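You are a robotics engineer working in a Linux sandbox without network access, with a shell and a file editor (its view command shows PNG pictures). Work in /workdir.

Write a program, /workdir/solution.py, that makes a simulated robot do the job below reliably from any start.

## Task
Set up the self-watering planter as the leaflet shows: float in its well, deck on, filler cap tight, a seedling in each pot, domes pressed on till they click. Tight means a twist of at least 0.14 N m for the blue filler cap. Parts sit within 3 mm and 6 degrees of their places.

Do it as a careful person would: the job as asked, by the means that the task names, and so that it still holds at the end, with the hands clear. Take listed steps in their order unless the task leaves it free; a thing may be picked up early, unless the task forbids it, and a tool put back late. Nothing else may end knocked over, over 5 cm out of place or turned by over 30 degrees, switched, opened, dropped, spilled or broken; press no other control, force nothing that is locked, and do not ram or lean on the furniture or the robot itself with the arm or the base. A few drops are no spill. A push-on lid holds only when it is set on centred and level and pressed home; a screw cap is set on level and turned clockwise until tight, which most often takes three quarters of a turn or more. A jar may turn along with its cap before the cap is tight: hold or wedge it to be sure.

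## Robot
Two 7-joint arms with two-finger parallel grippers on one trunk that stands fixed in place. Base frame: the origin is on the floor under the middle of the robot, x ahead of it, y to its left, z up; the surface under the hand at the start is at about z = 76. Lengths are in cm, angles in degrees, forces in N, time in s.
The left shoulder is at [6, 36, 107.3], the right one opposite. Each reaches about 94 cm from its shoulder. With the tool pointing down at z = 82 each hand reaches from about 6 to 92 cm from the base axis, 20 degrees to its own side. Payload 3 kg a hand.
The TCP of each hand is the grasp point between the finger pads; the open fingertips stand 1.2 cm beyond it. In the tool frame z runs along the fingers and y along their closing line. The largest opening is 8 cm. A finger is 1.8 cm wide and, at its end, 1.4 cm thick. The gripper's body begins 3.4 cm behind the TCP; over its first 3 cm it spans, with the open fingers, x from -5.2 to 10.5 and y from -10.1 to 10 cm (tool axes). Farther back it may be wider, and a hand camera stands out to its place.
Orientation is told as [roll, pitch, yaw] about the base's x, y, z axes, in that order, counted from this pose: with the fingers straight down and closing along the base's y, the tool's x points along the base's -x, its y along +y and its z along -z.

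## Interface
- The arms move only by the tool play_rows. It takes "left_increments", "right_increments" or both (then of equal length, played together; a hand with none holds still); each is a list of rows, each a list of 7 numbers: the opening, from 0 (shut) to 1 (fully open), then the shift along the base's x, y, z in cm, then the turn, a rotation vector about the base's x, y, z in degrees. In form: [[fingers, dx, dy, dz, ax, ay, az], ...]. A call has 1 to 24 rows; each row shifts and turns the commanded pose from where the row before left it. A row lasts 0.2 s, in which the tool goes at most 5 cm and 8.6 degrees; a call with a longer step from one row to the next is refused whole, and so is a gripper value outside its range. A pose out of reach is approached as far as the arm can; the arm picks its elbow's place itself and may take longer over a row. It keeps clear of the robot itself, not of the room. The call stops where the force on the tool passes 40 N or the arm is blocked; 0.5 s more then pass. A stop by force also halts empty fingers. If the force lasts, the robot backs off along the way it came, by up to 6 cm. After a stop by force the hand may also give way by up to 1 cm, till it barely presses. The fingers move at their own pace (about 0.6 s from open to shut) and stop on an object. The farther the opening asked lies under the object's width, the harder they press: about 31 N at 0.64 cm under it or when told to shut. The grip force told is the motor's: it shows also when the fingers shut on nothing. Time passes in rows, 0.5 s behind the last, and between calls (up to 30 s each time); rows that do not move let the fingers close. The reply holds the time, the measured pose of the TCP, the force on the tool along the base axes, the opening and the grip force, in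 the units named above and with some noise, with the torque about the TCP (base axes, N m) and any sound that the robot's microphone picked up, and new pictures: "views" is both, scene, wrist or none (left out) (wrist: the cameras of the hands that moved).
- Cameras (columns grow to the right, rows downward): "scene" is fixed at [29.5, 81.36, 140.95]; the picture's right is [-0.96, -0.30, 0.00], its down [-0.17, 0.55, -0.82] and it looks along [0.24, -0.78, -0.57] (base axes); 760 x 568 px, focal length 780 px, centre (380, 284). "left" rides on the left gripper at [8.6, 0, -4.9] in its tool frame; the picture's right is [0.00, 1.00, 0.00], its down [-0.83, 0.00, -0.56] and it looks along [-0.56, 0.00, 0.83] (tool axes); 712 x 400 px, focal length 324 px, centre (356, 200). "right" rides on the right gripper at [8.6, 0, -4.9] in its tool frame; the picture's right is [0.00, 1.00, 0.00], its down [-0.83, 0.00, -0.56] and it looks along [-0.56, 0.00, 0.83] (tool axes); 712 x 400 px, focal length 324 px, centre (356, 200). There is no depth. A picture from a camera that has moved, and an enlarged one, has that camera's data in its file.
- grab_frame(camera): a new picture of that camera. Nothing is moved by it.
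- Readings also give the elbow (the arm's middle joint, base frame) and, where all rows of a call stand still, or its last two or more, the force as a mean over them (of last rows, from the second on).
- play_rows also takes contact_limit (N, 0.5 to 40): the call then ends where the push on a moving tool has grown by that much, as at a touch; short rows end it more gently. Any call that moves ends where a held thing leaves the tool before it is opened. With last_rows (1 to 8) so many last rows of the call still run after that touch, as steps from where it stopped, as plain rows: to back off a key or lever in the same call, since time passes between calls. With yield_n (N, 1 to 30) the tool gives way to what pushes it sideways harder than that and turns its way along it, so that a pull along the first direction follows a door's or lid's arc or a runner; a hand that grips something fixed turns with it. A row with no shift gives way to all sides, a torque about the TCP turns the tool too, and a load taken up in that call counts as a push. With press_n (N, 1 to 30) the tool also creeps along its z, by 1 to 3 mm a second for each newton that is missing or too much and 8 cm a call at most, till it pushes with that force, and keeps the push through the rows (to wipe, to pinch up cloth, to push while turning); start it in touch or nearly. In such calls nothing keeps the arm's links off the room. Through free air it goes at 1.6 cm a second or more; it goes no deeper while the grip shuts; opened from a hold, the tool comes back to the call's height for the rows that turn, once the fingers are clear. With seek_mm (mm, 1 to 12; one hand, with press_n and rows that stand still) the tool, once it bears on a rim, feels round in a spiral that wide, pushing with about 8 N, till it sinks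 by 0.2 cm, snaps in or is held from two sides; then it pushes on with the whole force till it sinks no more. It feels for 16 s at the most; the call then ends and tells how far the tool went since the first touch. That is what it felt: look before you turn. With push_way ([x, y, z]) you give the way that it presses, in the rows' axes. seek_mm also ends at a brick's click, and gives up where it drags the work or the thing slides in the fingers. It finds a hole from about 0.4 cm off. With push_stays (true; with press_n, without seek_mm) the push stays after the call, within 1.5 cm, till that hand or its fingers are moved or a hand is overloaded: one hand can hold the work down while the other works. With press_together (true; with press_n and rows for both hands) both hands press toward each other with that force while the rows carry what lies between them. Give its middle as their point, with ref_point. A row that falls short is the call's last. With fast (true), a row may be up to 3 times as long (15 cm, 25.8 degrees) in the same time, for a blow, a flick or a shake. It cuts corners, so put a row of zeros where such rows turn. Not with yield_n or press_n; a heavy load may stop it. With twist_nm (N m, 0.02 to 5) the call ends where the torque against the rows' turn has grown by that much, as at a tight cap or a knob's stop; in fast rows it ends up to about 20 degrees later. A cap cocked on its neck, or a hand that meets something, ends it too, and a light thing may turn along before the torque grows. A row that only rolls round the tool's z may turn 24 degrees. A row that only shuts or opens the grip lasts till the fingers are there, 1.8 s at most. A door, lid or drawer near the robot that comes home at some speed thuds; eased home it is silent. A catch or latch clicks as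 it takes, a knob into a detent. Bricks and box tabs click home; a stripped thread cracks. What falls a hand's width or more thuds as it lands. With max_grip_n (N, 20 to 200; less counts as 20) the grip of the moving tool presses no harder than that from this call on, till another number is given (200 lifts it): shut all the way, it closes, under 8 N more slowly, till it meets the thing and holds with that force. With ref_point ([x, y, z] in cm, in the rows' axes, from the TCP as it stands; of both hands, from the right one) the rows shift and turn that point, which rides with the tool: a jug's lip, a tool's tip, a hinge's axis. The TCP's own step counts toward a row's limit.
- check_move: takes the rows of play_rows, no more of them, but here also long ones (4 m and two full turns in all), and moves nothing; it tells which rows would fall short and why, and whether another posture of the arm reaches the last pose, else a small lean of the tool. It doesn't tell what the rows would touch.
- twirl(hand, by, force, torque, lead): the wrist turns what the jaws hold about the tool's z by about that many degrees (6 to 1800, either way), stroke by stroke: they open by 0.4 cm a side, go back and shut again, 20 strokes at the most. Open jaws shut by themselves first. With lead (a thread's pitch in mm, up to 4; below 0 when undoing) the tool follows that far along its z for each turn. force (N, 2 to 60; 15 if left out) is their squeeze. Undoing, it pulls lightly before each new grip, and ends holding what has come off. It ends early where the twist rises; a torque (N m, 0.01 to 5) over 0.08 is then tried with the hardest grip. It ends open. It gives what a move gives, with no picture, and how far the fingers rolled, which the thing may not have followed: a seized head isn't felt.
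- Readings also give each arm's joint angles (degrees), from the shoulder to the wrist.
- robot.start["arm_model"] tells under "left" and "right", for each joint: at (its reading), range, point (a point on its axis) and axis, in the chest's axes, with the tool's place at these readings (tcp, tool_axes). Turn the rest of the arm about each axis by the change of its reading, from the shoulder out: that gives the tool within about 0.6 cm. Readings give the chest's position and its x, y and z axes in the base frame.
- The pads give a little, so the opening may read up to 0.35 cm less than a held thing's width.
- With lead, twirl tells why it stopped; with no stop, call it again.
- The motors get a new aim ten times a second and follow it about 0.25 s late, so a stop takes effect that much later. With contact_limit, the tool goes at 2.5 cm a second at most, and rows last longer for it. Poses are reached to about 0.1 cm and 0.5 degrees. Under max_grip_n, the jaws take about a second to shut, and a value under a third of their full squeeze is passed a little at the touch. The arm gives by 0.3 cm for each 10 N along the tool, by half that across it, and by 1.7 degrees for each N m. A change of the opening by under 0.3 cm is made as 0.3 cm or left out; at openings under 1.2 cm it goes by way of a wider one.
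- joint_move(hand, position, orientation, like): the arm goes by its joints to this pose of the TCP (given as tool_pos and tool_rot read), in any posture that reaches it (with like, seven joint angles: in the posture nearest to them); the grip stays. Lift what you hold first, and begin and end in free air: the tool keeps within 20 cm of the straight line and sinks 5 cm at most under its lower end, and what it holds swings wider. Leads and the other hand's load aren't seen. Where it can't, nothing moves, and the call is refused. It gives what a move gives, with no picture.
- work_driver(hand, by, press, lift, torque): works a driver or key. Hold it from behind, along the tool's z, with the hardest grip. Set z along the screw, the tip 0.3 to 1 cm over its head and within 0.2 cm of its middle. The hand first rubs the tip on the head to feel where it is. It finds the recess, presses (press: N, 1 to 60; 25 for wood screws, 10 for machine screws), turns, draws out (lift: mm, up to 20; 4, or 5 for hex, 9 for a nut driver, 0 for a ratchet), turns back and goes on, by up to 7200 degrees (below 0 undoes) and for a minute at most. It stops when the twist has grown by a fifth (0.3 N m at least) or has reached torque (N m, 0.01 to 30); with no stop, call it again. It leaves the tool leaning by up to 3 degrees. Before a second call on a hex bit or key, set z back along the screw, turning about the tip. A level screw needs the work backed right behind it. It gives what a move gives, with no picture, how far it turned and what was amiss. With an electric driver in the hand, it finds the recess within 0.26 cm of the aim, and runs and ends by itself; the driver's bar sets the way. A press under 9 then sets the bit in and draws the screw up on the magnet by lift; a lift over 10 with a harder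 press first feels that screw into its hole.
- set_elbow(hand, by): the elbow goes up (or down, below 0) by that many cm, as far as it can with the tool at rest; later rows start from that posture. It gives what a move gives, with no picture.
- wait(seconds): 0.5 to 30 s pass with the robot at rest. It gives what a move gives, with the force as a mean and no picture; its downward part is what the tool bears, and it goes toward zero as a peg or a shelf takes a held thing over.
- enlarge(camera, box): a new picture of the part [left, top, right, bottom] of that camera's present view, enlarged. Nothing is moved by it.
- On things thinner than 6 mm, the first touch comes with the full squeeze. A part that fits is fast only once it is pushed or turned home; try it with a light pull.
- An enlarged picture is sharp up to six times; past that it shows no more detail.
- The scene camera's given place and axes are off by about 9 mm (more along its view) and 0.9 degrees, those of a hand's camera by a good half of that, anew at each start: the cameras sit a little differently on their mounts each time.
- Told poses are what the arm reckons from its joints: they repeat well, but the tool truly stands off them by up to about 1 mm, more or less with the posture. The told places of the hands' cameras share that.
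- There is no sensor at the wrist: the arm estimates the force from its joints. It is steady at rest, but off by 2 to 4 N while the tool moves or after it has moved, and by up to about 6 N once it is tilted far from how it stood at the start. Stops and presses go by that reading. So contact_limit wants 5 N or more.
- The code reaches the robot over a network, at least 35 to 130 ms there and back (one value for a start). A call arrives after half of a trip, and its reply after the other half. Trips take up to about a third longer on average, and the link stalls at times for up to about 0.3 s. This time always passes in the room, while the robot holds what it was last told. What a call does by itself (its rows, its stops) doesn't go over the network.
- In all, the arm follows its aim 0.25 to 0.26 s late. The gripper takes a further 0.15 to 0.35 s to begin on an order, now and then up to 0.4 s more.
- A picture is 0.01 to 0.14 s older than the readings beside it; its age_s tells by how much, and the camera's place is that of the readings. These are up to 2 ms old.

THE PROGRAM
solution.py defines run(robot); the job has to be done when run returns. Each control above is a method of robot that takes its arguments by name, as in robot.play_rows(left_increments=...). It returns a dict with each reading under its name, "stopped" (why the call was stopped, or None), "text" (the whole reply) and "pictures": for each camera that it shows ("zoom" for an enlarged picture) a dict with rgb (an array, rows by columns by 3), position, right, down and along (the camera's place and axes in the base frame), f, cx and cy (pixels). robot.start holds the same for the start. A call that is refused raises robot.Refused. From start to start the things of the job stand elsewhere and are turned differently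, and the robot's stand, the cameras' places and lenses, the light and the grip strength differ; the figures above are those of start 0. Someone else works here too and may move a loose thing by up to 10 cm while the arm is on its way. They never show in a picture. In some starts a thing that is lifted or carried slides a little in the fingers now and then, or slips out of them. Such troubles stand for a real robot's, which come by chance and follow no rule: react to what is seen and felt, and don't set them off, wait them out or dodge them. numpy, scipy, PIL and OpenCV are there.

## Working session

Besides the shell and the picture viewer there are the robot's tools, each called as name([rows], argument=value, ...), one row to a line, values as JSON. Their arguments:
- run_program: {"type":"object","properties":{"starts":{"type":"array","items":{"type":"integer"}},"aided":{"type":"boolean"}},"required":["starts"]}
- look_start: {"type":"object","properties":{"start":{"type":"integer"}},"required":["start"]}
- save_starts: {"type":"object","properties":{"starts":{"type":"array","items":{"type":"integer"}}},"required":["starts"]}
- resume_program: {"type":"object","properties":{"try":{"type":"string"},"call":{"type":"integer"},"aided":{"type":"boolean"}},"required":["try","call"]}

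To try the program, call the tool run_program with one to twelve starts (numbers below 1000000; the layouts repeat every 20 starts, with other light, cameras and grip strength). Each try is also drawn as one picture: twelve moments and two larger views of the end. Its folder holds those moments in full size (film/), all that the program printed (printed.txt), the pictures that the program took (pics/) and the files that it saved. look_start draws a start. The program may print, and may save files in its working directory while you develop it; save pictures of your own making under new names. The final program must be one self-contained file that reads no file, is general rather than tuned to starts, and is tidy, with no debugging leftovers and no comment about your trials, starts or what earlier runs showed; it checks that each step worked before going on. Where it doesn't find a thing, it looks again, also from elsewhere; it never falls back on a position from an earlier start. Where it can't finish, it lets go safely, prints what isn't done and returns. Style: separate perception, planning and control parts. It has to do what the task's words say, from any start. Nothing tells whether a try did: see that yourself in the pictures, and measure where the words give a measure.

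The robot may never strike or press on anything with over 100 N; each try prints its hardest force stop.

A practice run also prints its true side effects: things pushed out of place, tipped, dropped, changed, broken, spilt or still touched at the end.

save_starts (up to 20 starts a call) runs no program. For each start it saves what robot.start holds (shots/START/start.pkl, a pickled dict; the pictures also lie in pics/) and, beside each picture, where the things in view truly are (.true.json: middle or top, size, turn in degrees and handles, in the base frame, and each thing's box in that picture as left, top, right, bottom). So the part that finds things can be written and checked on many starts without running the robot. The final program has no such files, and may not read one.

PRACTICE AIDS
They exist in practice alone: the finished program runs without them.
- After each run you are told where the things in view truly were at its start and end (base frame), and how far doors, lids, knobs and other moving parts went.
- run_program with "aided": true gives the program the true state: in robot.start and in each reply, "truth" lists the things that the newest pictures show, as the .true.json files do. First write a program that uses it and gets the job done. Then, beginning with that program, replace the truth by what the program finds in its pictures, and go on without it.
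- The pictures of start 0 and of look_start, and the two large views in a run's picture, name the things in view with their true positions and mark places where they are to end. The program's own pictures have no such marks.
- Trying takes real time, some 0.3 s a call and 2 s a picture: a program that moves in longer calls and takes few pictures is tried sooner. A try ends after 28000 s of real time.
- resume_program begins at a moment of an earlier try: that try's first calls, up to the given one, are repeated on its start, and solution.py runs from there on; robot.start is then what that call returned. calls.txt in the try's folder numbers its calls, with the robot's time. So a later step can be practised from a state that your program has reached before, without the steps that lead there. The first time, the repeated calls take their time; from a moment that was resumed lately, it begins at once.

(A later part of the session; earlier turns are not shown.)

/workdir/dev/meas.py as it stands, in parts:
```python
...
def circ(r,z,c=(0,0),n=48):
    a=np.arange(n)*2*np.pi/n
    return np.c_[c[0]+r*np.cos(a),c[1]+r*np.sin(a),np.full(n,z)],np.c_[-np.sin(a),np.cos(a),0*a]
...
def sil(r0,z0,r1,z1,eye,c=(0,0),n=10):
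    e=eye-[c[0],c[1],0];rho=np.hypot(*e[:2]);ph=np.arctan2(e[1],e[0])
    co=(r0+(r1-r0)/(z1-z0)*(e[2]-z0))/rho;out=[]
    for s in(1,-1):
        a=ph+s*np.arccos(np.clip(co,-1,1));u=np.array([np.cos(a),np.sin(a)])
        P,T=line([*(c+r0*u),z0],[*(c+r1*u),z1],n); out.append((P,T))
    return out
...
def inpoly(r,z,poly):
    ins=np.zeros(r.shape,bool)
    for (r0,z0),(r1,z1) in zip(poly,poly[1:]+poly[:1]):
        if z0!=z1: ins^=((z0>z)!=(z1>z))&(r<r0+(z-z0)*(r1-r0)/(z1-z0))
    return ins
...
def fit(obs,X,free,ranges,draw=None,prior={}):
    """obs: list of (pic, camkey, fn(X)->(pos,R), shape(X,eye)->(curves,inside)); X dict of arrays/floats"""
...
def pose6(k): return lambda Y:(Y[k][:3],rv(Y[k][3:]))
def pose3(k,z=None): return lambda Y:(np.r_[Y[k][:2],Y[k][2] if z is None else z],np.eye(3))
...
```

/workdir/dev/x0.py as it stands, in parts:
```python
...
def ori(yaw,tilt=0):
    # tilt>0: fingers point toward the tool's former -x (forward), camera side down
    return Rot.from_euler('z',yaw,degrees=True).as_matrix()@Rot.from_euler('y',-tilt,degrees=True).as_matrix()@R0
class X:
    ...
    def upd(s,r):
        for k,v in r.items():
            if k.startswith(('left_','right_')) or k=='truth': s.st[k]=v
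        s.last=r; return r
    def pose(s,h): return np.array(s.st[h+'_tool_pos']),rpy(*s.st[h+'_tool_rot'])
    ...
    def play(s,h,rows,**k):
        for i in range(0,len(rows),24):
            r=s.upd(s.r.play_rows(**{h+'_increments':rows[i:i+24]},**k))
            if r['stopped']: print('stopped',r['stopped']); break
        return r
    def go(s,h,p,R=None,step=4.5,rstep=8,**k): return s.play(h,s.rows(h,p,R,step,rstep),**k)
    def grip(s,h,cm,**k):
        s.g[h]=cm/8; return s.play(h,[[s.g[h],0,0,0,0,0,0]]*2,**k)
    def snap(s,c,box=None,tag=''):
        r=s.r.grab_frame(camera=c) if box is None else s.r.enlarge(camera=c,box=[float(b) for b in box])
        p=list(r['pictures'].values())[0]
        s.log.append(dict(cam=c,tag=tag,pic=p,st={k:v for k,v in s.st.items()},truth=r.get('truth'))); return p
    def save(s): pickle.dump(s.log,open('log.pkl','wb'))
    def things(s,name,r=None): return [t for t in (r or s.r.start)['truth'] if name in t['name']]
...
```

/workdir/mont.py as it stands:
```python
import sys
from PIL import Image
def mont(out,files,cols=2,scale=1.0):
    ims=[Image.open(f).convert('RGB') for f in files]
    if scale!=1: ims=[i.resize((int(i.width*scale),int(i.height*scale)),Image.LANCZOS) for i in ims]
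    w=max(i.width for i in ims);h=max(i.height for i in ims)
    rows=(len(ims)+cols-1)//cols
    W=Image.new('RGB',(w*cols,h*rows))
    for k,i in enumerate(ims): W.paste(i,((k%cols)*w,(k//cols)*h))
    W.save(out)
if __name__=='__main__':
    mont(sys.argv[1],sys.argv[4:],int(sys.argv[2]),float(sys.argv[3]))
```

View /workdir/v/a.png

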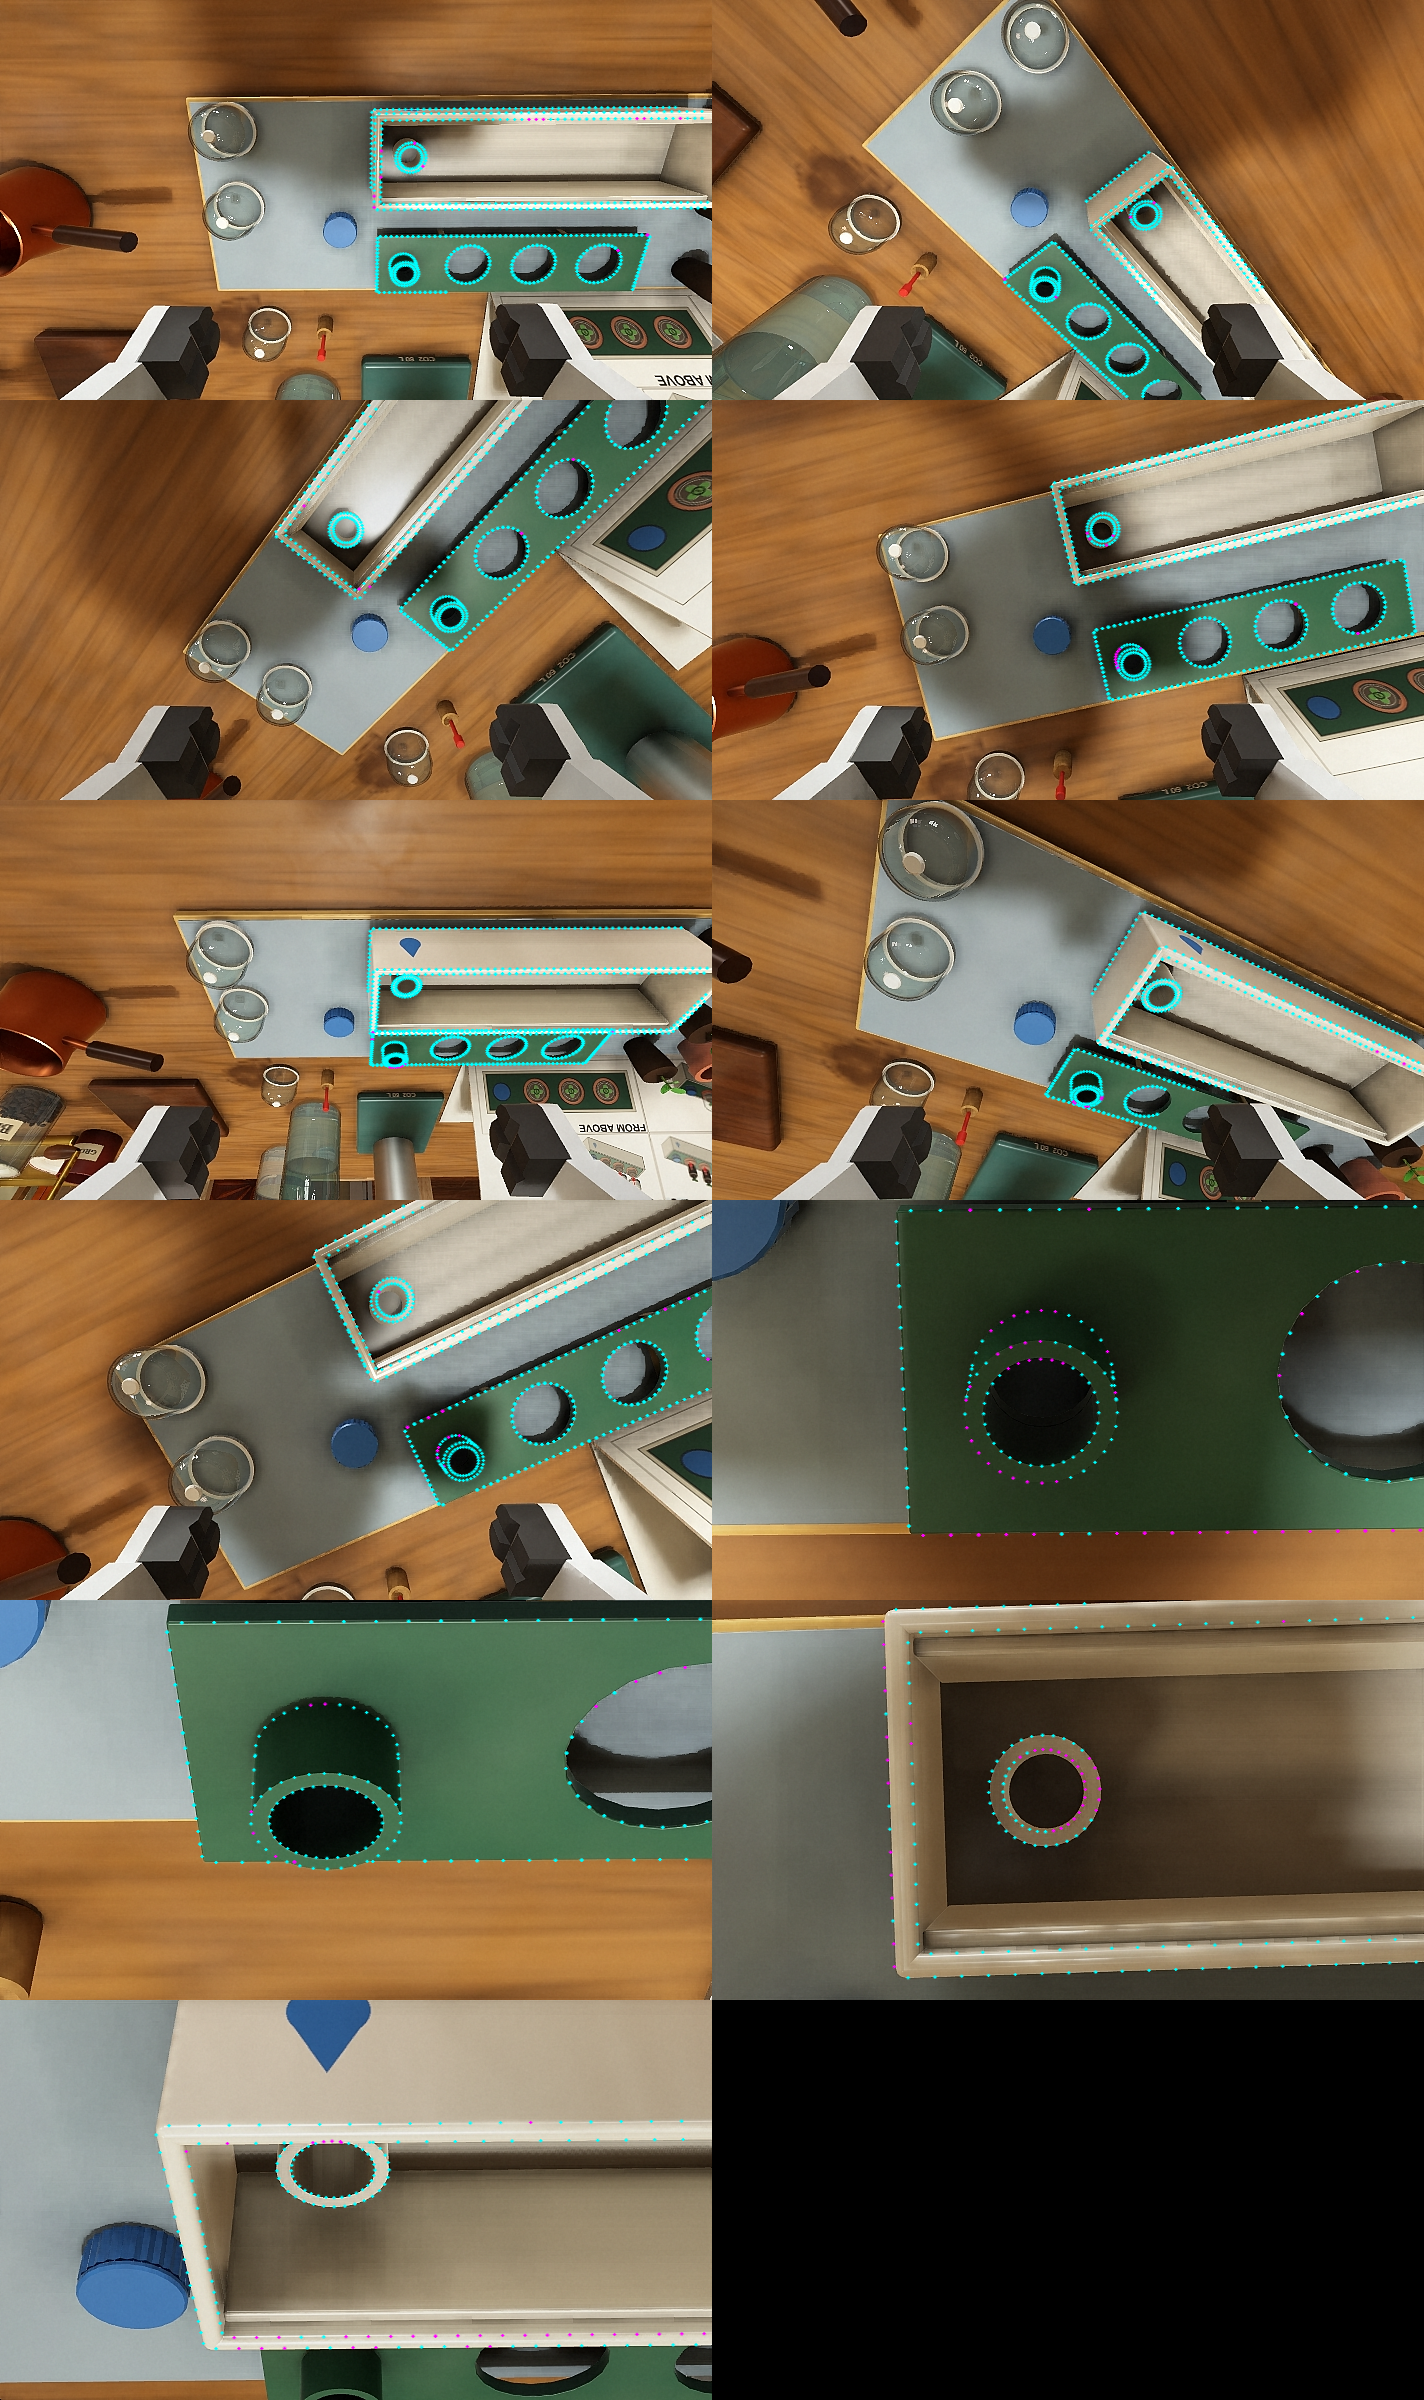

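```bash
cd /workdir/dev; cat >> meas.py <<'E'
def revolve(key,mk):
    def shape(Y,eye):
        circles,cones,poly=mk(*Y[key])
        cur=[circ(r,z,n=40) for r,z in circles]
        for c in cones: cur+=sil(*c,eye)
        def ins(Q): return inpoly(np.hypot(Q[...,0],Q[...,1])+.015,Q[...,2],poly)
        return cur,ins
    return shape
def pot(ro,ri,H,zr,r1,r0,rf,zf): return [(ro,H),(ri,H),(ro,zr),(r0,0),(rf,zf)],[(ro,zr,ro,H),(r0,0,r1,zr)],[(0,0),(r0,0),(r1,zr),(ro,zr),(ro,H),(ri+.03,H),(rf+.03,zf),(0,zf)]
def plug(r0,r1,H): return [(r0,0),(r1,H)],[(r0,0,r1,H)],[(0,0),(r0,0),(r1,H),(0,H)]
def flo(rc,hc,rs,rk,zk,H,c): return [(rc,0),(rc,hc),(rk,zk),(rk,H-c)],[(rc,0,rc,hc),(rs,hc,rs,zk),(rk,zk,rk,H-c)],[(0,0),(rc,0),(rc,hc),(rs,hc),(rs,zk),(rk,zk),(rk,H-c),(0,H-c)]
def cap(r,rt,H): return [(rt,H),(r,0)],[(r,0,r,H-.1)],[(0,0),(r,0),(r,H-.1),(rt,H),(0,H)]
def dome(ro,ri,h,rk,zk,rw,zw): return [(ro,0),(ro,h),(ri,0),(ri,h),(rk,zk)],[(rw,h,rw,zw)],[(ri+.03,0),(ro,0),(ro,h),(ri+.03,h)]
E
cat > m2.py <<'E'
from meas import *
L=pickle.load(open('../runs/003_start8/log.pkl','rb'))
X=pickle.load(open('X8.pkl','rb'))
X['deck']=[12.9,3.1,.4,-8.8,6.4,2.1,10.4,1.27,.95,1.7];X['trough']=[13.5,3.7,13.0,3.2,5.8,10.4,1.3,.95,-2.4,.05]
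pics=[l for l in L if l['tag']=='cal']+[l for l in L if l['tag'] in('neck','well')]
obs=[(l['pic'],l['cam'],pose6('dp'),deck) for l in pics if l['tag']!='well']+[(l['pic'],l['cam'],pose6('tp'),trough) for l in pics if l['tag']!='neck']
X=fit(obs,X,['right','left','dp','tp'],[12,9,6,4])
X=fit(obs,X,['right','left','dp','tp','deck','trough'],[4,3,3])
X.update(pot=[2.25,1.75,4,3,1.95,1.45,1.3,.4],plug=[1.2,1.65,4.4],float=[.85,2.2,.19,.4,4.7,5.6,.08],cap=[1.65,1.6,1.5],dome=[2.25,2.0,.4,.5,4.6,2.2,3],
 ppot=[54.7,40.65,76],pplug=[58.55,26.65,77.1],pfloat=[81.05,-8.55,76],pcap=[68.8,-6.55,77.1],pdome=[59.25,-16.25,77.1])
pickle.dump(X,open('X8b.pkl','wb'))
E
python3 m2.py
cat > m3.py <<'E'
from meas import *
L=pickle.load(open('../runs/003_start8/log.pkl','rb'))
X=pickle.load(open('X8b.pkl','rb'))
for k,mk,z in [('pot',pot,76),('plug',plug,77.1),('float',flo,76),('cap',cap,77.1),('dome',dome,77.1)]:
    obs=[(l['pic'],l['cam'],pose3('p'+k,z-.03),revolve(k,mk)) for l in L if l['tag']==k]
    X=fit(obs,X,['p'+k],[15,10,8])
    X=fit(obs,X,['p'+k,k],[12,10,8,6,4,3,3],f'../v/{k}.png')
E
python3 m3.py; cd ..; python3 mont.py v/a.png 1 0.85 v/{pot,plug,float,cap,dome}.png
```

```text
mad [0.532 0.775 0.785 0.613 0.893 0.746 0.705 0.662 0.931 0.875 1.174 0.651 0.494 1.083 0.884 1.331 1.064 1.411 1.088 1.56  1.06  0.706 1.848 0.951 1.171 0.785 1.052 0.981
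 1.359 2.309 1.691 1.087]
right [0.019 0.262 0.752 0.205 0.095 0.421]; left [-0.162 -0.293  1.105 -0.324  0.078  0.303]; dp [ 72.262   9.959  78.718   0.337  -0.172 -90.039]; tp [ 61.239   9.95   82.84    0.263  -0.199 -90.005]; 
mad [0.405 0.648 0.529 0.309 0.649 0.425 0.459 0.323 0.494 0.525 0.895 0.601 0.266 0.817 0.757 0.999 0.624 0.769 0.478 0.342 0.574 1.077 0.394 0.385 0.307 0.404 0.525 0.939
 0.721 0.677 0.428 0.609]
right [0.003 0.252 0.743 0.186 0.115 0.416]; left [-0.151 -0.287  1.086 -0.303  0.093  0.285]; dp [ 72.268   9.965  78.734  -0.136   0.084 -90.06 ]; tp [ 61.251   9.962  82.843   0.017   0.011 -90.007]; deck [12.92   3.117  0.453 -8.81   6.404  2.109 10.409  1.272  0.958  1.607]; trough [13.589  3.772 12.943  3.133  5.641 10.409  1.251  0.93  -2.397  0.086]; 
mad [2.048 3.262]
ppot [54.665 40.595 76.   ]; 
mad [0.192 0.196]
ppot [54.743 40.664 76.   ]; pot [2.342 1.831 3.997 3.    2.109 1.639 1.379 0.65 ]; 
mad [0.194 3.372]
pplug [58.562 26.691 77.1  ]; 
mad [0.227 0.802]
pplug [58.558 26.696 77.1  ]; plug [1.271 1.647 4.487]; 
mad [0.549 0.584]
pfloat [81.041 -8.555 76.   ]; 
mad [0.271 0.295]
pfloat [81.041 -8.555 76.   ]; float [0.848 2.245 0.193 0.4   4.669 5.596 0.084]; 
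mad [1.48  2.046]
pcap [68.836 -6.542 77.1  ]; 
mad [0.697 0.529]
pcap [68.844 -6.54  77.1  ]; cap [1.632 1.633 1.383]; 
mad [3.007 2.718]
pdome [ 59.232 -16.225  77.1  ]; 
mad [0.611 0.366]
pdome [ 59.225 -16.258  77.1  ]; dome [2.128 2.128 0.476 0.505 4.573 2.19  1.588]; 
```

View /workdir/v/a.png

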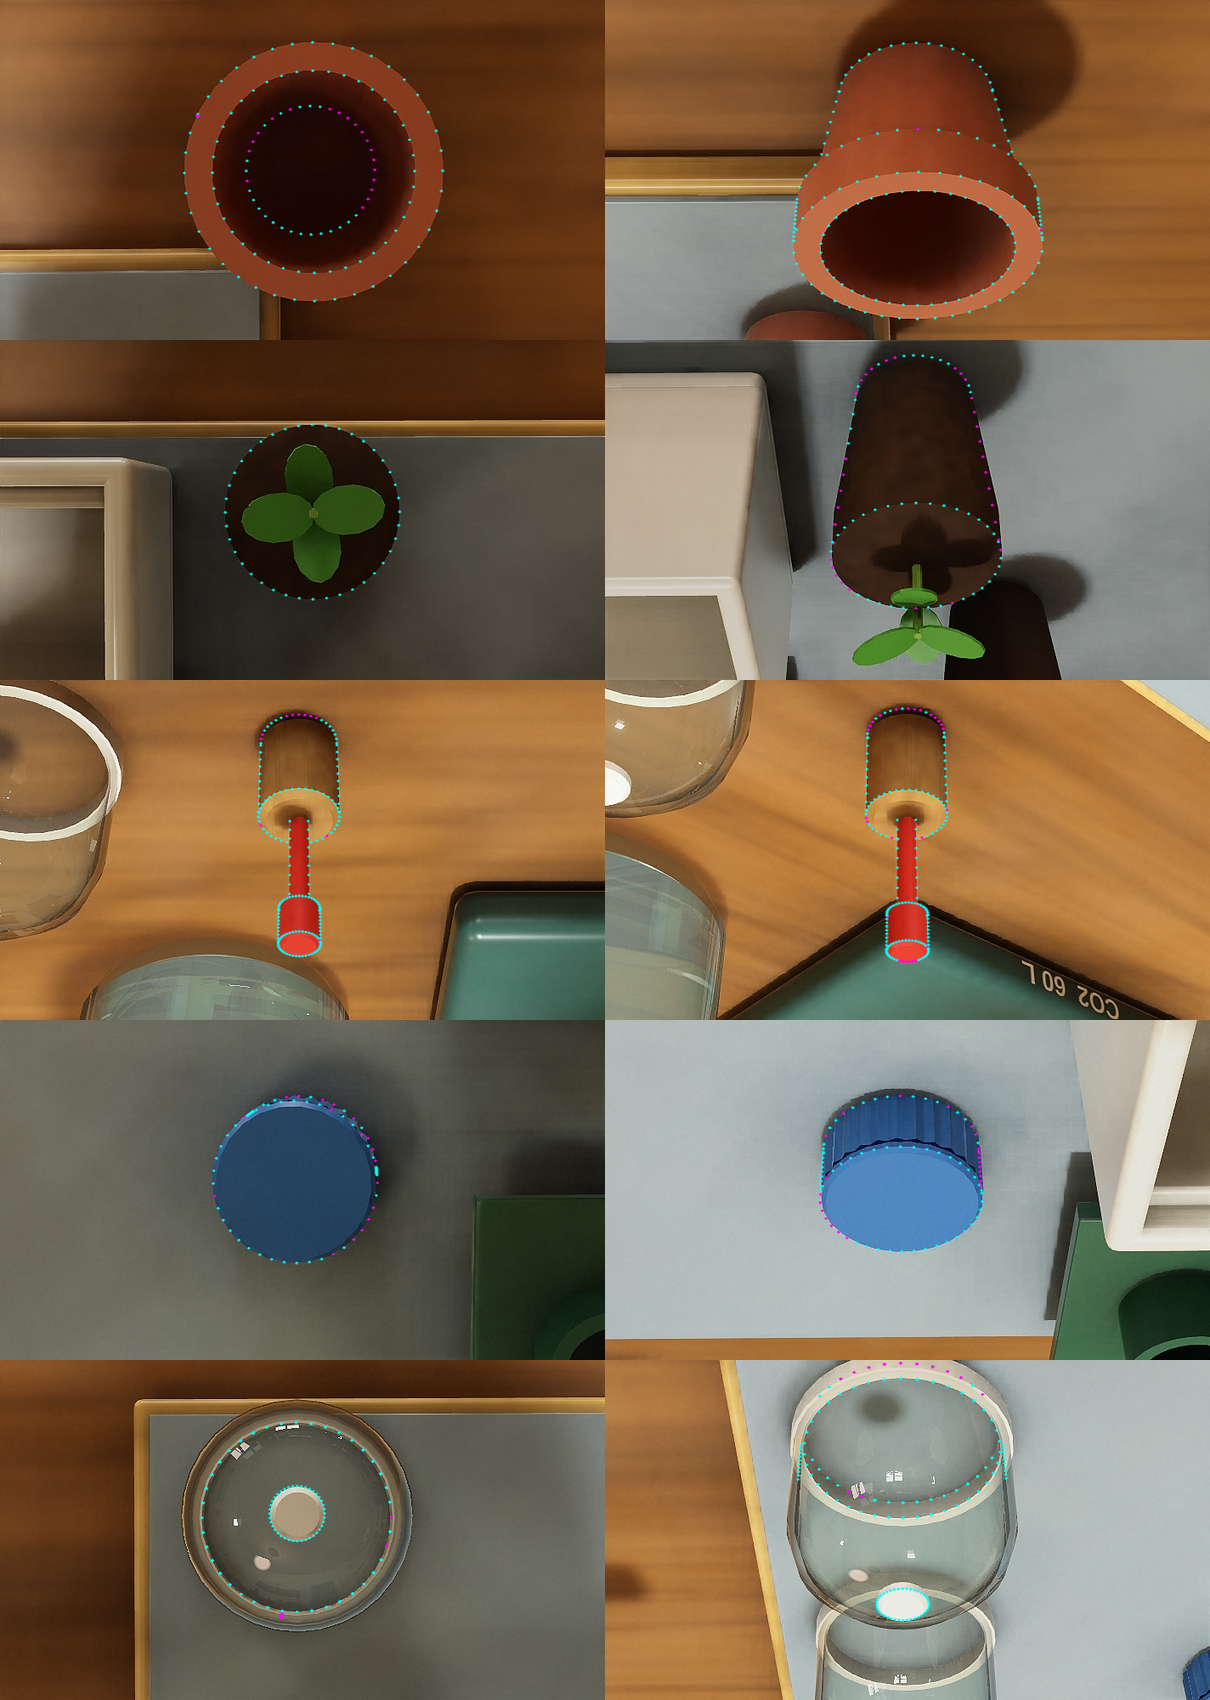

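```bash
cd /workdir
cat >> dev/x0.py <<'E'
    def say(s,h,tag=''):
        r=s.last; extra=[l for l in r['text'].split('\n') if not l.startswith(('left_','right_','chest','time_s')) and 'joints allow' not in l]
        print(tag,h[0],s.st[h+'_tool_pos'],s.st[h+'_tool_rot'],'F',s.st[h+'_contact_force'],'T',s.st[h+'_ft_torque'],'op',s.st[h+'_opening'],s.st[h+'_grasp_force'],extra)
    def truth(s,name,near=None):
        t=s.things(name,s.r.grab_frame(camera='scene'))
        if near is not None: t=sorted(t,key=lambda t:np.linalg.norm(np.array(t['centre'][:2])-near[:2]))[:1]
        for q in t: print('   truth',q['name'],q['centre'],q['yaw'],q['tilt'],q['foot_top_z'])
        return t
    def up(s,h,z,**k): p,_=s.pose(h); return s.go(h,[p[0],p[1],z],**k)
    def pick(s,h,p,R,op,grip=20,zs=92):
        s.g[h]=op/8; s.go(h,[p[0],p[1],zs],R); s.go(h,[p[0],p[1],p[2]+1.5],R,step=3); s.go(h,p,R,step=1); s.say(h,'at')
        s.grip(h,0,max_grip_n=grip); s.say(h,'grip'); s.up(h,zs,step=3); s.say(h,'lifted')
E
cat > dev/e2.py <<'E'
def run(robot):
    x=X(robot); h='right'
    x.go('left',[42,45,108])
    T=np.array([61.3,10.0]); 
    x.pick(h,[81.1,-8.5,81.5],ori(0),3); x.truth('float'); x.snap(h,tag='held float'); x.snap(h,[256,230,456,400],'held float')
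    x.go(h,[T[0],T[1]-10.4,92],ori(0)); x.go(h,[T[0],T[1]-10.4,86.6],ori(0),step=2); x.say(h,'above');x.snap(h,tag='over well'); x.snap(h,[256,200,456,400],'over well')
    x.go(h,[T[0],T[1]-10.4,82.5],step=.5,contact_limit=6); x.say(h,'down'); x.truth('float')
    x.grip(h,2); x.up(h,92); x.truth('float')
    x.pick(h,[72.3,10-.8,78.85],ori(0),4,grip=40); x.truth('deck'); x.snap(h,tag='held deck')
    x.go(h,[T[0],T[1]-.8,92],ori(0)); x.go(h,[T[0],T[1]-.8,84.5],ori(0),step=2); x.say(h,'above');x.snap(h,tag='deck over');x.truth('deck')
    x.go(h,[T[0],T[1]-.8,82.3],step=.3,contact_limit=6); x.say(h,'down'); x.truth('deck')
    x.grip(h,3.6); x.up(h,92); x.truth('deck'); x.truth('trough');x.snap(h,tag='deck on')
    x.pick(h,[68.9,-6.5,78.45],ori(0),5.5,grip=30); x.truth('cap'); x.snap(h,[226,230,486,400],'held cap')
    x.go(h,[T[0],T[1]-10.4,92],ori(0)); x.go(h,[T[0],T[1]-10.4,86.8],ori(0),step=2); x.say(h,'above');x.snap(h,[226,230,486,400],'cap over')
    x.go(h,[T[0],T[1]-10.4,84],step=.3,contact_limit=6); x.say(h,'down'); x.truth('cap')
    x.save()
E
cat dev/x0.py dev/e2.py > solution.py
```

```text
(no output)
```

run_program(starts=[8], aided=true)

```text
start 8: the program ran to its end; ended at 46 s after 48 calls; force stops 0; side effects: sow cap is still touched; picture: runs/004_start8/film.png
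truly, at the start (base frame, cm): white planter trough middle [61.3, 10.0, 80.0], turned -90.0 degrees; cork float middle [81.1, -8.5, 78.8], turned 33.0 degrees; green planter deck middle [72.3, 10.0, 79.3], turned -90.0 degrees; small clay pot middle [54.8, 40.7, 78.0], turned 60.0 degrees; basil seedling plug middle [58.6, 26.7, 80.4], turned 96.0 degrees; small clay pot middle [63.0, 37.8, 79.1], turned 115.0 degrees; basil seedling plug middle [66.5, 29.0, 80.4], turned -90.0 degrees; small clay pot middle [73.7, 36.2, 79.1], turned -90.0 degrees; basil seedling plug middle [73.7, 29.0, 80.4], turned -90.0 degrees; clear dome middle [59.3, -16.2, 79.4], turned -90.0 degrees; clear dome middle [66.5, -16.2, 79.4], turned -90.0 degrees; clear dome middle [81.4, -14.9, 78.3], turned -58.0 degrees; blue filler cap middle [68.9, -6.5, 77.8], turned 54.0 degrees; coffee pot middle [67.0, -31.3, 80.5], turned 90.0 degrees; potting work board middle [66.5, 10.0, 77.1], turned -90.0 degrees; soda bottle middle [92.0, -11.0, 85.7], turned 90.0 degrees
truly, at the end (base frame, cm): white planter trough middle [61.3, 10.0, 80.0], turned -90.0 degrees; cork float middle [61.3, -0.3, 80.7], turned 32.0 degrees; green planter deck middle [61.4, 10.0, 83.4], turned -90.0 degrees; small clay pot middle [54.8, 40.7, 78.0], turned 60.0 degrees; basil seedling plug middle [58.6, 26.7, 80.4], turned 96.0 degrees; small clay pot middle [63.0, 37.8, 79.1], turned 115.0 degrees; basil seedling plug middle [66.5, 29.0, 80.4], turned -90.0 degrees; small clay pot middle [73.7, 36.2, 79.1], turned -90.0 degrees; basil seedling plug middle [73.7, 29.0, 80.4], turned -90.0 degrees; clear dome middle [59.3, -16.2, 79.4], turned -90.0 degrees; clear dome middle [66.5, -16.2, 79.4], turned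 -90.0 degrees; clear dome middle [81.4, -14.9, 78.3], turned -58.0 degrees; blue filler cap middle [61.3, -0.3, 85.2], turned 54.0 degrees; potting work board middle [66.5, 10.0, 77.1], turned -90.0 degrees; soda bottle middle [92.0, -11.0, 85.7], turned 90.0 degrees; coffee pot middle [67.0, -31.3, 80.5], turned 90.0 degrees
truly, parts that move: soda stand head slides from 0 (shut) to 150 (open) mm: 0 at the start, 0 to 0 on the way, 0 at the end
1, 1.3, -1.3] T [-0.04, -0.02, 0.01] op 0.71 22.0 ["stopped in row 9 (right hand): the force on the tool changed by as much as was asked; the commanded pose now lies on the row's line, as far along as the tool got"]
   truth cork float [61.4, -0.3, 80.7] 32.0 0 [77.9, 83.5]
   truth cork float [61.3, -0.3, 80.7] 32.0 0 [77.9, 83.5]
at r [72.34, 9.14, 78.84] [0.0, -0.1, -0.3] F [-0.7, 0.4, -0.8] T [0.06, -0.07, -0.04] op 4.01 0.1 []
grip r [72.34, 9.15, 78.83] [0.0, -0.1, -0.3] F [-0.8, 0.4, -0.8] T [0.09, -0.08, -0.03] op 2.08 27.0 []
lifted r [72.26, 9.21, 91.89] [0.0, 0.0, -0.2] F [0.3, 0.6, -2.1] T [-0.05, 0.02, -0.12] op 2.08 27.4 []
   truth green planter deck [72.3, 10.1, 92.4] -90.0 0 [91.4, 93.5]
above r [61.33, 9.16, 84.49] [0.0, 0.0, 0.3] F [0.4, 0.0, -1.4] T [0.17, 0.0, 0.06] op 2.08 26.8 []
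   truth green planter deck [61.3, 10.0, 85.0] -90.0 0 [84.0, 86.1]
stopped stopped in row 8 (right hand): the force on the tool changed by as much as was asked; the commanded pose now lies on the row's line, as far along as the tool got
down r [61.35, 9.24, 82.9] [0.0, -0.1, 0.2] F [-0.3, 0.5, 0.4] T [0.15, -0.03, 0.09] op 2.08 26.9 ["stopped in row 8 (right hand): the force on the tool changed by as much as was asked; the commanded pose now lies on the row's line, as far along as the tool got"]
   truth green planter deck [61.4, 10.1, 83.5] -90.0 0 [82.4, 84.5]
   truth green planter deck [61.4, 10.0, 83.4] -90.0 0 [82.4, 84.5]
   truth white planter trough [61.3, 10.0, 80.0] -90.0 0 [77.1, 82.9]
at r [68.86, -6.49, 78.47] [-0.5, 0.1, -0.3] F [0.9, 1.4, -0.9] T [-0.01, 0.16, 0.01] op 5.46 0.2 []
grip r [68.91, -6.5, 78.49] [0.0, -0.1, 0.0] F [0.2, 0.9, -1.4] T [0.01, 0.05, 0.05] op 3.21 26.8 []
lifted r [68.92, -6.51, 91.96] [-0.1, 0.0, 0.0] F [1.8, 1.5, -2.0] T [-0.1, 0.21, -0.06] op 3.21 27.4 []
   truth blue filler cap [68.9, -6.5, 91.3] 54.0 0 [90.6, 92.1]
above r [61.28, -0.35, 86.94] [-0.1, 0.1, 0.1] F [-0.7, 0.5, -1.6] T [0.03, -0.01, 0.07] op 3.21 27.0 []
stopped stopped in row 5 (right hand): the force on the tool changed by as much as was asked; the commanded pose now lies on the row's line, as far along as the tool got
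down r [61.25, -0.35, 85.89] [-0.1, 0.2, 0.1] F [-0.1, 0.9, -0.3] T [-0.05, 0.01, -0.02] op 3.21 27.0 ["stopped in row 5 (right hand): the force on the tool changed by as much as was asked; the commanded pose now lies on the row's line, as far along as the tool got"]
   truth blue filler cap [61.3, -0.3, 85.2] 54.0 0 [84.5, 86.0]
```

```bash
cd /workdir; head -8 runs/004_start8/printed.txt | cut -c1-200; cat > sheet.py <<'E'
import sys,pickle,numpy as np,cv2
L=pickle.load(open(sys.argv[1],'rb')); sc=float(sys.argv[2]); cols=int(sys.argv[3])
if len(sys.argv)>4: L=[L[i] for i in eval(sys.argv[4])]
ims=[]
for i,l in enumerate(L):
    im=l['pic']['rgb']; im=cv2.resize(im,(int(712*sc),int(400*sc)),interpolation=cv2.INTER_AREA).copy(); cv2.putText(im,f"{i} {l['tag']}",(4,14),0,.5,(255,255,0),1); ims.append(im)
ims+=[0*ims[0]]*(-len(ims)%cols)
cv2.imwrite('/workdir/v/a.png',np.vstack([np.hstack(ims[i:i+cols]) for i in range(0,len(ims),cols)])[...,::-1])
E
python3 sheet.py runs/004_start8/log.pkl .7 3; tail -3 runs/004_start8/calls.txt
```

```text
at r [81.12, -8.55, 81.47] [0.0, 0.1, 0.0] F [0.4, 0.7, -0.9] T [0.03, 0.01, 0.01] op 3.0 0.1 []
grip r [81.1, -8.57, 81.43] [0.0, 0.2, 0.1] F [-1.1, 0.7, -1.0] T [0.02, -0.16, 0.03] op 0.71 22.2 []
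lifted r [81.16, -8.53, 92.06] [0.0, 0.2, 0.0] F [0.1, 1.5, -1.6] T [-0.12, 0.14, -0.02] op 0.71 22.1 []
   truth cork float [81.2, -8.5, 89.4] 33.0 1 [86.6, 92.2]
above r [61.22, -0.37, 86.66] [0.2, 0.2, -0.2] F [1.7, 0.4, -2.6] T [0.16, 0.26, -0.03] op 0.71 22.8 []
stopped stopped in row 9 (right hand): the force on the tool changed by as much as was asked; the commanded pose now lies on the row's line, as far along as the tool got
down r [61.4, -0.37, 83.31] [0.2, 0.3, -0.2] F [0.1, 1.3, -1.3] T [-0.04, -0.02, 0.01] op 0.71 22.0 ["stopped in row 9 (right hand): the force on the tool changed by as much as was asked; the commande
   truth cork float [61.4, -0.3, 80.7] 32.0 0 [77.9, 83.5]
46 44.6 s enlarge
47 46.2 s play_rows
48 46.3 s grab_frame
```

View /workdir/v/a.png

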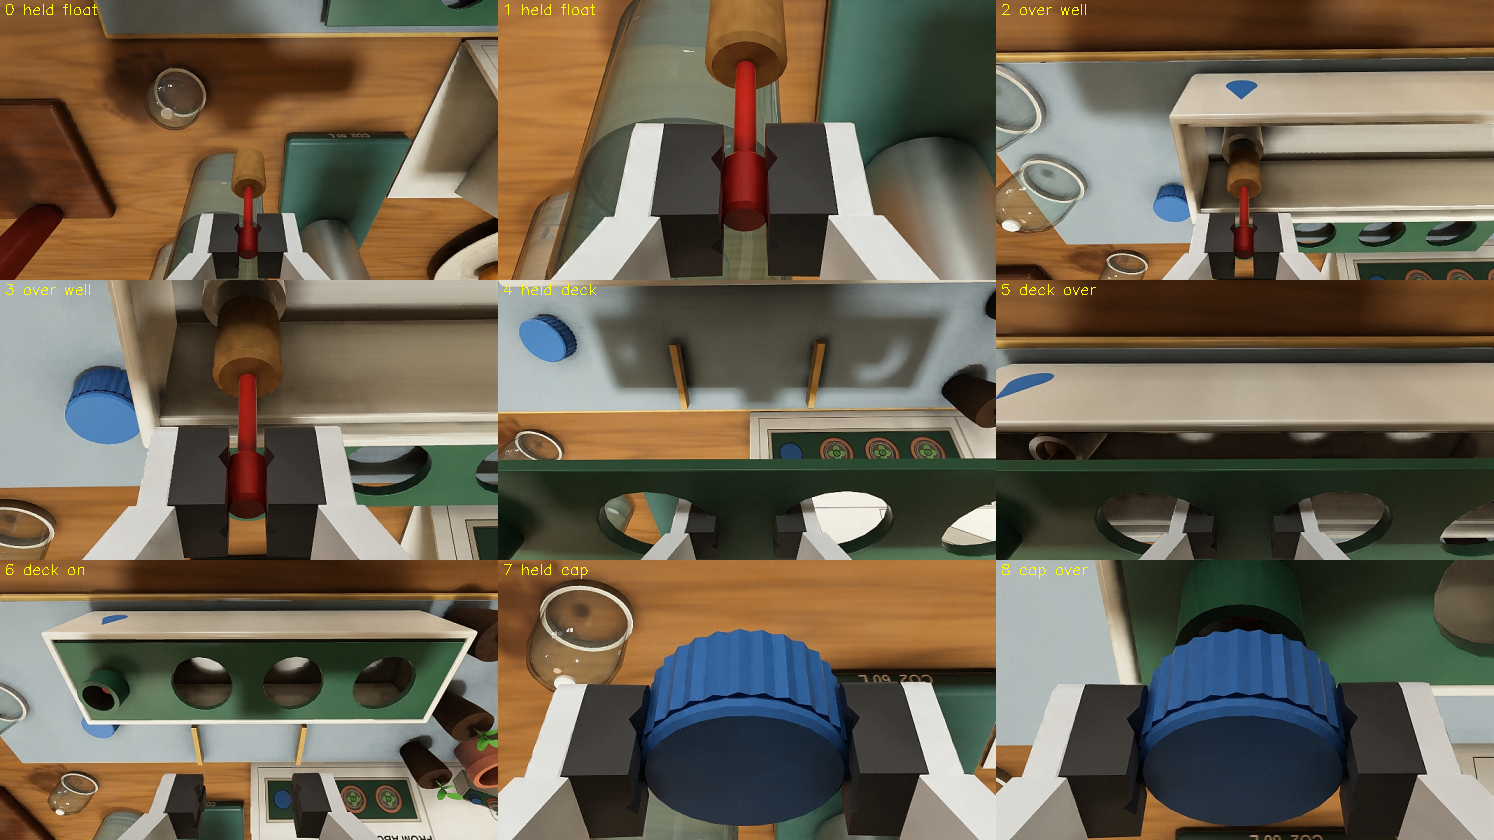

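```bash
cd /workdir; cat > dev/e3.py <<'E'
def run(robot):
    x=X(robot) if 'left_opening' in robot.start else None
    if x is None:
        robot.start.update(robot.wait(seconds=.5)); x=X(robot)
    h='right'; x.g[h]=0
    x.go(h,[61.35,-.37,86.2]);x.say(h,'up')
    x.play(h,[[0,0,0,0,0,0,0]]*6,press_n=6); x.say(h,'press'); x.truth('cap')
    for i in range(12):
        x.play(h,[[0,0,0,0,0,0,-6]]*5,press_n=6,twist_nm=.25); x.say(h,'turn'); x.truth('cap'); x.truth('trough')
        if x.last['stopped']: break
        if i%4==3:
            print(x.last['text'].split('\n')[-3])
            x.grip(h,4.5); x.play(h,[[4.5/8,0,0,0,0,0,20]]*6); x.grip(h,0); x.say(h,'regrip')
    x.snap(h,[226,230,486,400],'cap')
    x.save()
E
cat dev/x0.py dev/e3.py > solution.py
```

```text
(no output)
```

resume_program(try="runs/004_start8", call=47, aided=true)

```text
start 8: the program ran to its end; ended at 86 s after 49 calls; force stops 0; side effects: sow trough is still touched; sow deck is still touched; sow cap is still touched; picture: runs/005_start8/film.png
truly, at the start (base frame, cm): white planter trough middle [61.3, 10.0, 80.0], turned -90.0 degrees; cork float middle [81.1, -8.5, 78.8], turned 33.0 degrees; green planter deck middle [72.3, 10.0, 79.3], turned -90.0 degrees; small clay pot middle [54.8, 40.7, 78.0], turned 60.0 degrees; basil seedling plug middle [58.6, 26.7, 80.4], turned 96.0 degrees; small clay pot middle [63.0, 37.8, 79.1], turned 115.0 degrees; basil seedling plug middle [66.5, 29.0, 80.4], turned -90.0 degrees; small clay pot middle [73.7, 36.2, 79.1], turned -90.0 degrees; basil seedling plug middle [73.7, 29.0, 80.4], turned -90.0 degrees; clear dome middle [59.3, -16.2, 79.4], turned -90.0 degrees; clear dome middle [66.5, -16.2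, 79.4], turned -90.0 degrees; clear dome middle [81.4, -14.9, 78.3], turned -58.0 degrees; blue filler cap middle [68.9, -6.5, 77.8], turned 54.0 degrees; coffee pot middle [67.0, -31.3, 80.5], turned 90.0 degrees; potting work board middle [66.5, 10.0, 77.1], turned -90.0 degrees; soda bottle middle [92.0, -11.0, 85.7], turned 90.0 degrees
truly, at the end (base frame, cm): white planter trough middle [61.4, 10.1, 80.0], turned -90.0 degrees; cork float middle [61.4, -0.2, 80.7], turned 33.0 degrees; green planter deck middle [61.4, 10.1, 83.4], turned -90.0 degrees; small clay pot middle [54.8, 40.7, 78.0], turned 60.0 degrees; basil seedling plug middle [58.6, 26.7, 80.4], turned 96.0 degrees; small clay pot middle [63.0, 37.8, 79.1], turned 115.0 degrees; basil seedling plug middle [66.5, 29.0, 80.4], turned -90.0 degrees; small clay pot middle [73.7, 36.2, 79.1], turned -90.0 degrees; basil seedling plug middle [73.7, 29.0, 80.4], turned -90.0 degrees; clear dome middle [59.3, -16.2, 79.4], turned -90.0 degrees; clear dome middle [66.5, -16.2, 79.4], turned -90.0 degrees; clear dome middle [81.4, -14.9, 78.3], turned -58.0 degrees; blue filler cap middle [61.4, -0.3, 84.3], turned 53.0 degrees; potting work board middle [66.5, 10.0, 77.1], turned -90.0 degrees; soda bottle middle [92.0, -11.0, 85.7], turned 90.0 degrees; coffee pot middle [67.0, -31.3, 80.5], turned 90.0 degrees
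truly, parts that move: soda stand head slides from 0 (shut) to 150 (open) mm: 0 at the start, 0 to 0 on the way, 0 at the end
 [83.8, 85.3]
   truth white planter trough [61.3, 10.0, 80.0] -90.0 0 [77.1, 82.9]
right joints allow a turn about the tool's z of: [0.0, -360.0]
regrip r [61.36, -0.4, 84.93] [-0.1, 0.2, 0.1] F [0.7, 0.8, -0.5] T [0.03, 0.14, -0.05] op 3.21 27.4 []
turn r [61.39, -0.37, 84.9] [-0.1, 0.1, -30.0] F [-1.6, 0.9, 4.8] T [-0.02, 0.14, 0.0] op 3.21 26.8 []
   truth blue filler cap [61.5, -0.3, 84.5] -96.0 0 [83.8, 85.3]
   truth white planter trough [61.4, 10.1, 80.0] -90.0 0 [77.1, 82.9]
turn r [61.41, -0.36, 84.88] [-0.1, 0.1, -59.8] F [-1.5, 2.2, 7.0] T [0.0, 0.1, 0.04] op 3.21 27.3 []
   truth blue filler cap [61.5, -0.3, 84.5] -126.0 0 [83.8, 85.3]
   truth white planter trough [61.4, 10.1, 80.0] -90.0 0 [77.1, 82.9]
turn r [61.41, -0.4, 84.85] [-0.1, 0.1, -90.2] F [0.1, 0.7, 7.1] T [-0.09, 0.07, -0.02] op 3.21 26.7 []
   truth blue filler cap [61.4, -0.4, 84.5] -156.0 0 [83.7, 85.2]
   truth white planter trough [61.4, 10.1, 80.0] -90.0 0 [77.1, 82.9]
turn r [61.4, -0.42, 84.83] [-0.1, 0.2, -119.8] F [-0.6, -0.3, 7.0] T [-0.01, -0.05, 0.07] op 3.21 26.7 []
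   truth blue filler cap [61.4, -0.4, 84.5] 174.0 0 [83.7, 85.2]
   truth white planter trough [61.4, 10.1, 80.0] -90.0 0 [77.1, 82.9]
right joints allow a turn about the tool's z of: [0.0, -360.0]
regrip r [61.36, -0.4, 84.48] [-0.3, 0.1, 0.0] F [0.6, 1.5, -1.4] T [-0.18, 0.0, 0.03] op 3.23 27.1 []
turn r [61.39, -0.38, 84.4] [-0.1, 0.0, -30.1] F [0.2, 2.0, 6.1] T [-0.21, 0.01, 0.08] op 3.21 27.4 []
   truth blue filler cap [61.4, -0.3, 84.4] 144.0 0 [83.7, 85.2]
   truth white planter trough [61.4, 10.0, 80.0] -90.0 0 [77.1, 82.9]
turn r [61.39, -0.38, 84.38] [-0.1, 0.0, -60.2] F [1.7, 1.5, 6.6] T [-0.18, 0.28, -0.01] op 3.21 27.1 []
   truth blue filler cap [61.4, -0.3, 84.4] 114.0 0 [83.7, 85.2]
   truth white planter trough [61.4, 10.0, 80.0] -90.0 0 [77.1, 82.9]
turn r [61.39, -0.38, 84.35] [-0.1, 0.0, -90.2] F [1.6, 0.7, 4.9] T [0.07, 0.08, -0.03] op 3.21 26.8 []
   truth blue filler cap [61.4, -0.3, 84.4] 84.0 0 [83.6, 85.1]
   truth white planter trough [61.4, 10.0, 80.0] -90.0 0 [77.1, 82.9]
turn r [61.38, -0.41, 84.32] [-0.1, 0.1, -120.2] F [-1.2, 0.4, 4.5] T [-0.06, 0.11, 0.02] op 3.21 27.1 []
   truth blue filler cap [61.4, -0.3, 84.4] 54.0 0 [83.6, 85.1]
   truth white planter trough [61.4, 10.0, 80.0] -90.0 0 [77.1, 82.9]
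right joints allow a turn about the tool's z of: [0.0, -360.0]
regrip r [61.37, -0.38, 84.11] [-0.1, 0.1, -0.1] F [0.9, -0.2, 0.4] T [0.02, 0.16, -0.05] op 3.28 26.7 []
```

```bash
cd /workdir; head -12 runs/005_start8/printed.txt | cut -c1-200; tail -4 runs/005_start8/calls.txt; head -3 runs/005_start8/calls.txt
```

```text
up r [61.39, -0.39, 86.17] [-0.1, 0.1, 0.1] F [-0.5, 1.3, -0.9] T [-0.02, 0.01, -0.02] op 3.21 27.2 []
press r [61.37, -0.4, 85.32] [-0.1, 0.1, 0.1] F [-2.4, -2.7, 7.1] T [0.09, 0.13, 0.05] op 3.21 26.4 []
   truth blue filler cap [61.4, -0.3, 84.7] 54.0 0 [83.9, 85.4]
turn r [61.37, -0.41, 85.29] [-0.1, 0.1, -30.1] F [-3.0, -0.5, 3.9] T [-0.22, 0.14, 0.03] op 3.21 26.7 []
   truth blue filler cap [61.4, -0.3, 84.6] 24.0 0 [83.9, 85.4]
   truth white planter trough [61.3, 10.0, 80.0] -90.0 0 [77.1, 82.9]
turn r [61.38, -0.41, 85.27] [-0.1, 0.1, -59.8] F [-3.3, -1.3, 6.3] T [-0.03, 0.2, 0.07] op 3.21 26.9 []
   truth blue filler cap [61.4, -0.3, 84.6] -6.0 0 [83.9, 85.4]
   truth white planter trough [61.3, 10.0, 80.0] -90.0 0 [77.1, 82.9]
turn r [61.4, -0.4, 85.21] [-0.1, 0.0, -89.8] F [-2.9, -0.9, 5.8] T [-0.07, 0.08, 0.03] op 3.21 27.3 []
   truth blue filler cap [61.4, -0.3, 84.6] -36.0 0 [83.8, 85.3]
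   truth white planter trough [61.3, 10.0, 80.0] -90.0 0 [77.1, 82.9]
93 82.3 s play_rows
94 84.1 s play_rows
95 85.9 s play_rows
96 85.9 s enlarge
1 1.3 s play_rows
2 3.6 s play_rows
3 4.7 s play_rows
```

```bash
cd /workdir; cat > dev/e4.py <<'E'
def run(robot):
    robot.start.update(robot.wait(seconds=.5)); x=X(robot)
    h='right'; x.g[h]=0
    x.grip(h,4.5,max_grip_n=200); x.go(h,[61.39,-.37,85.1],ori(60)); x.grip(h,0); x.say(h,'regrip')
    for i in range(14):
        x.play(h,[[0,0,0,-.003,0,0,-4]]*4); x.upd(robot.wait(seconds=1)); x.say(h,'turn'); t=x.things('cap',robot.grab_frame(camera='scene'))[0]; u=x.things('trough',robot.grab_frame(camera='scene'))[0]
        print('     ',t['yaw'],t['foot_top_z'],u['centre'],u['yaw'])
        if abs(u['yaw']+90)>8: break
E
cat dev/x0.py dev/e4.py > solution.py
```

```text
(no output)
```

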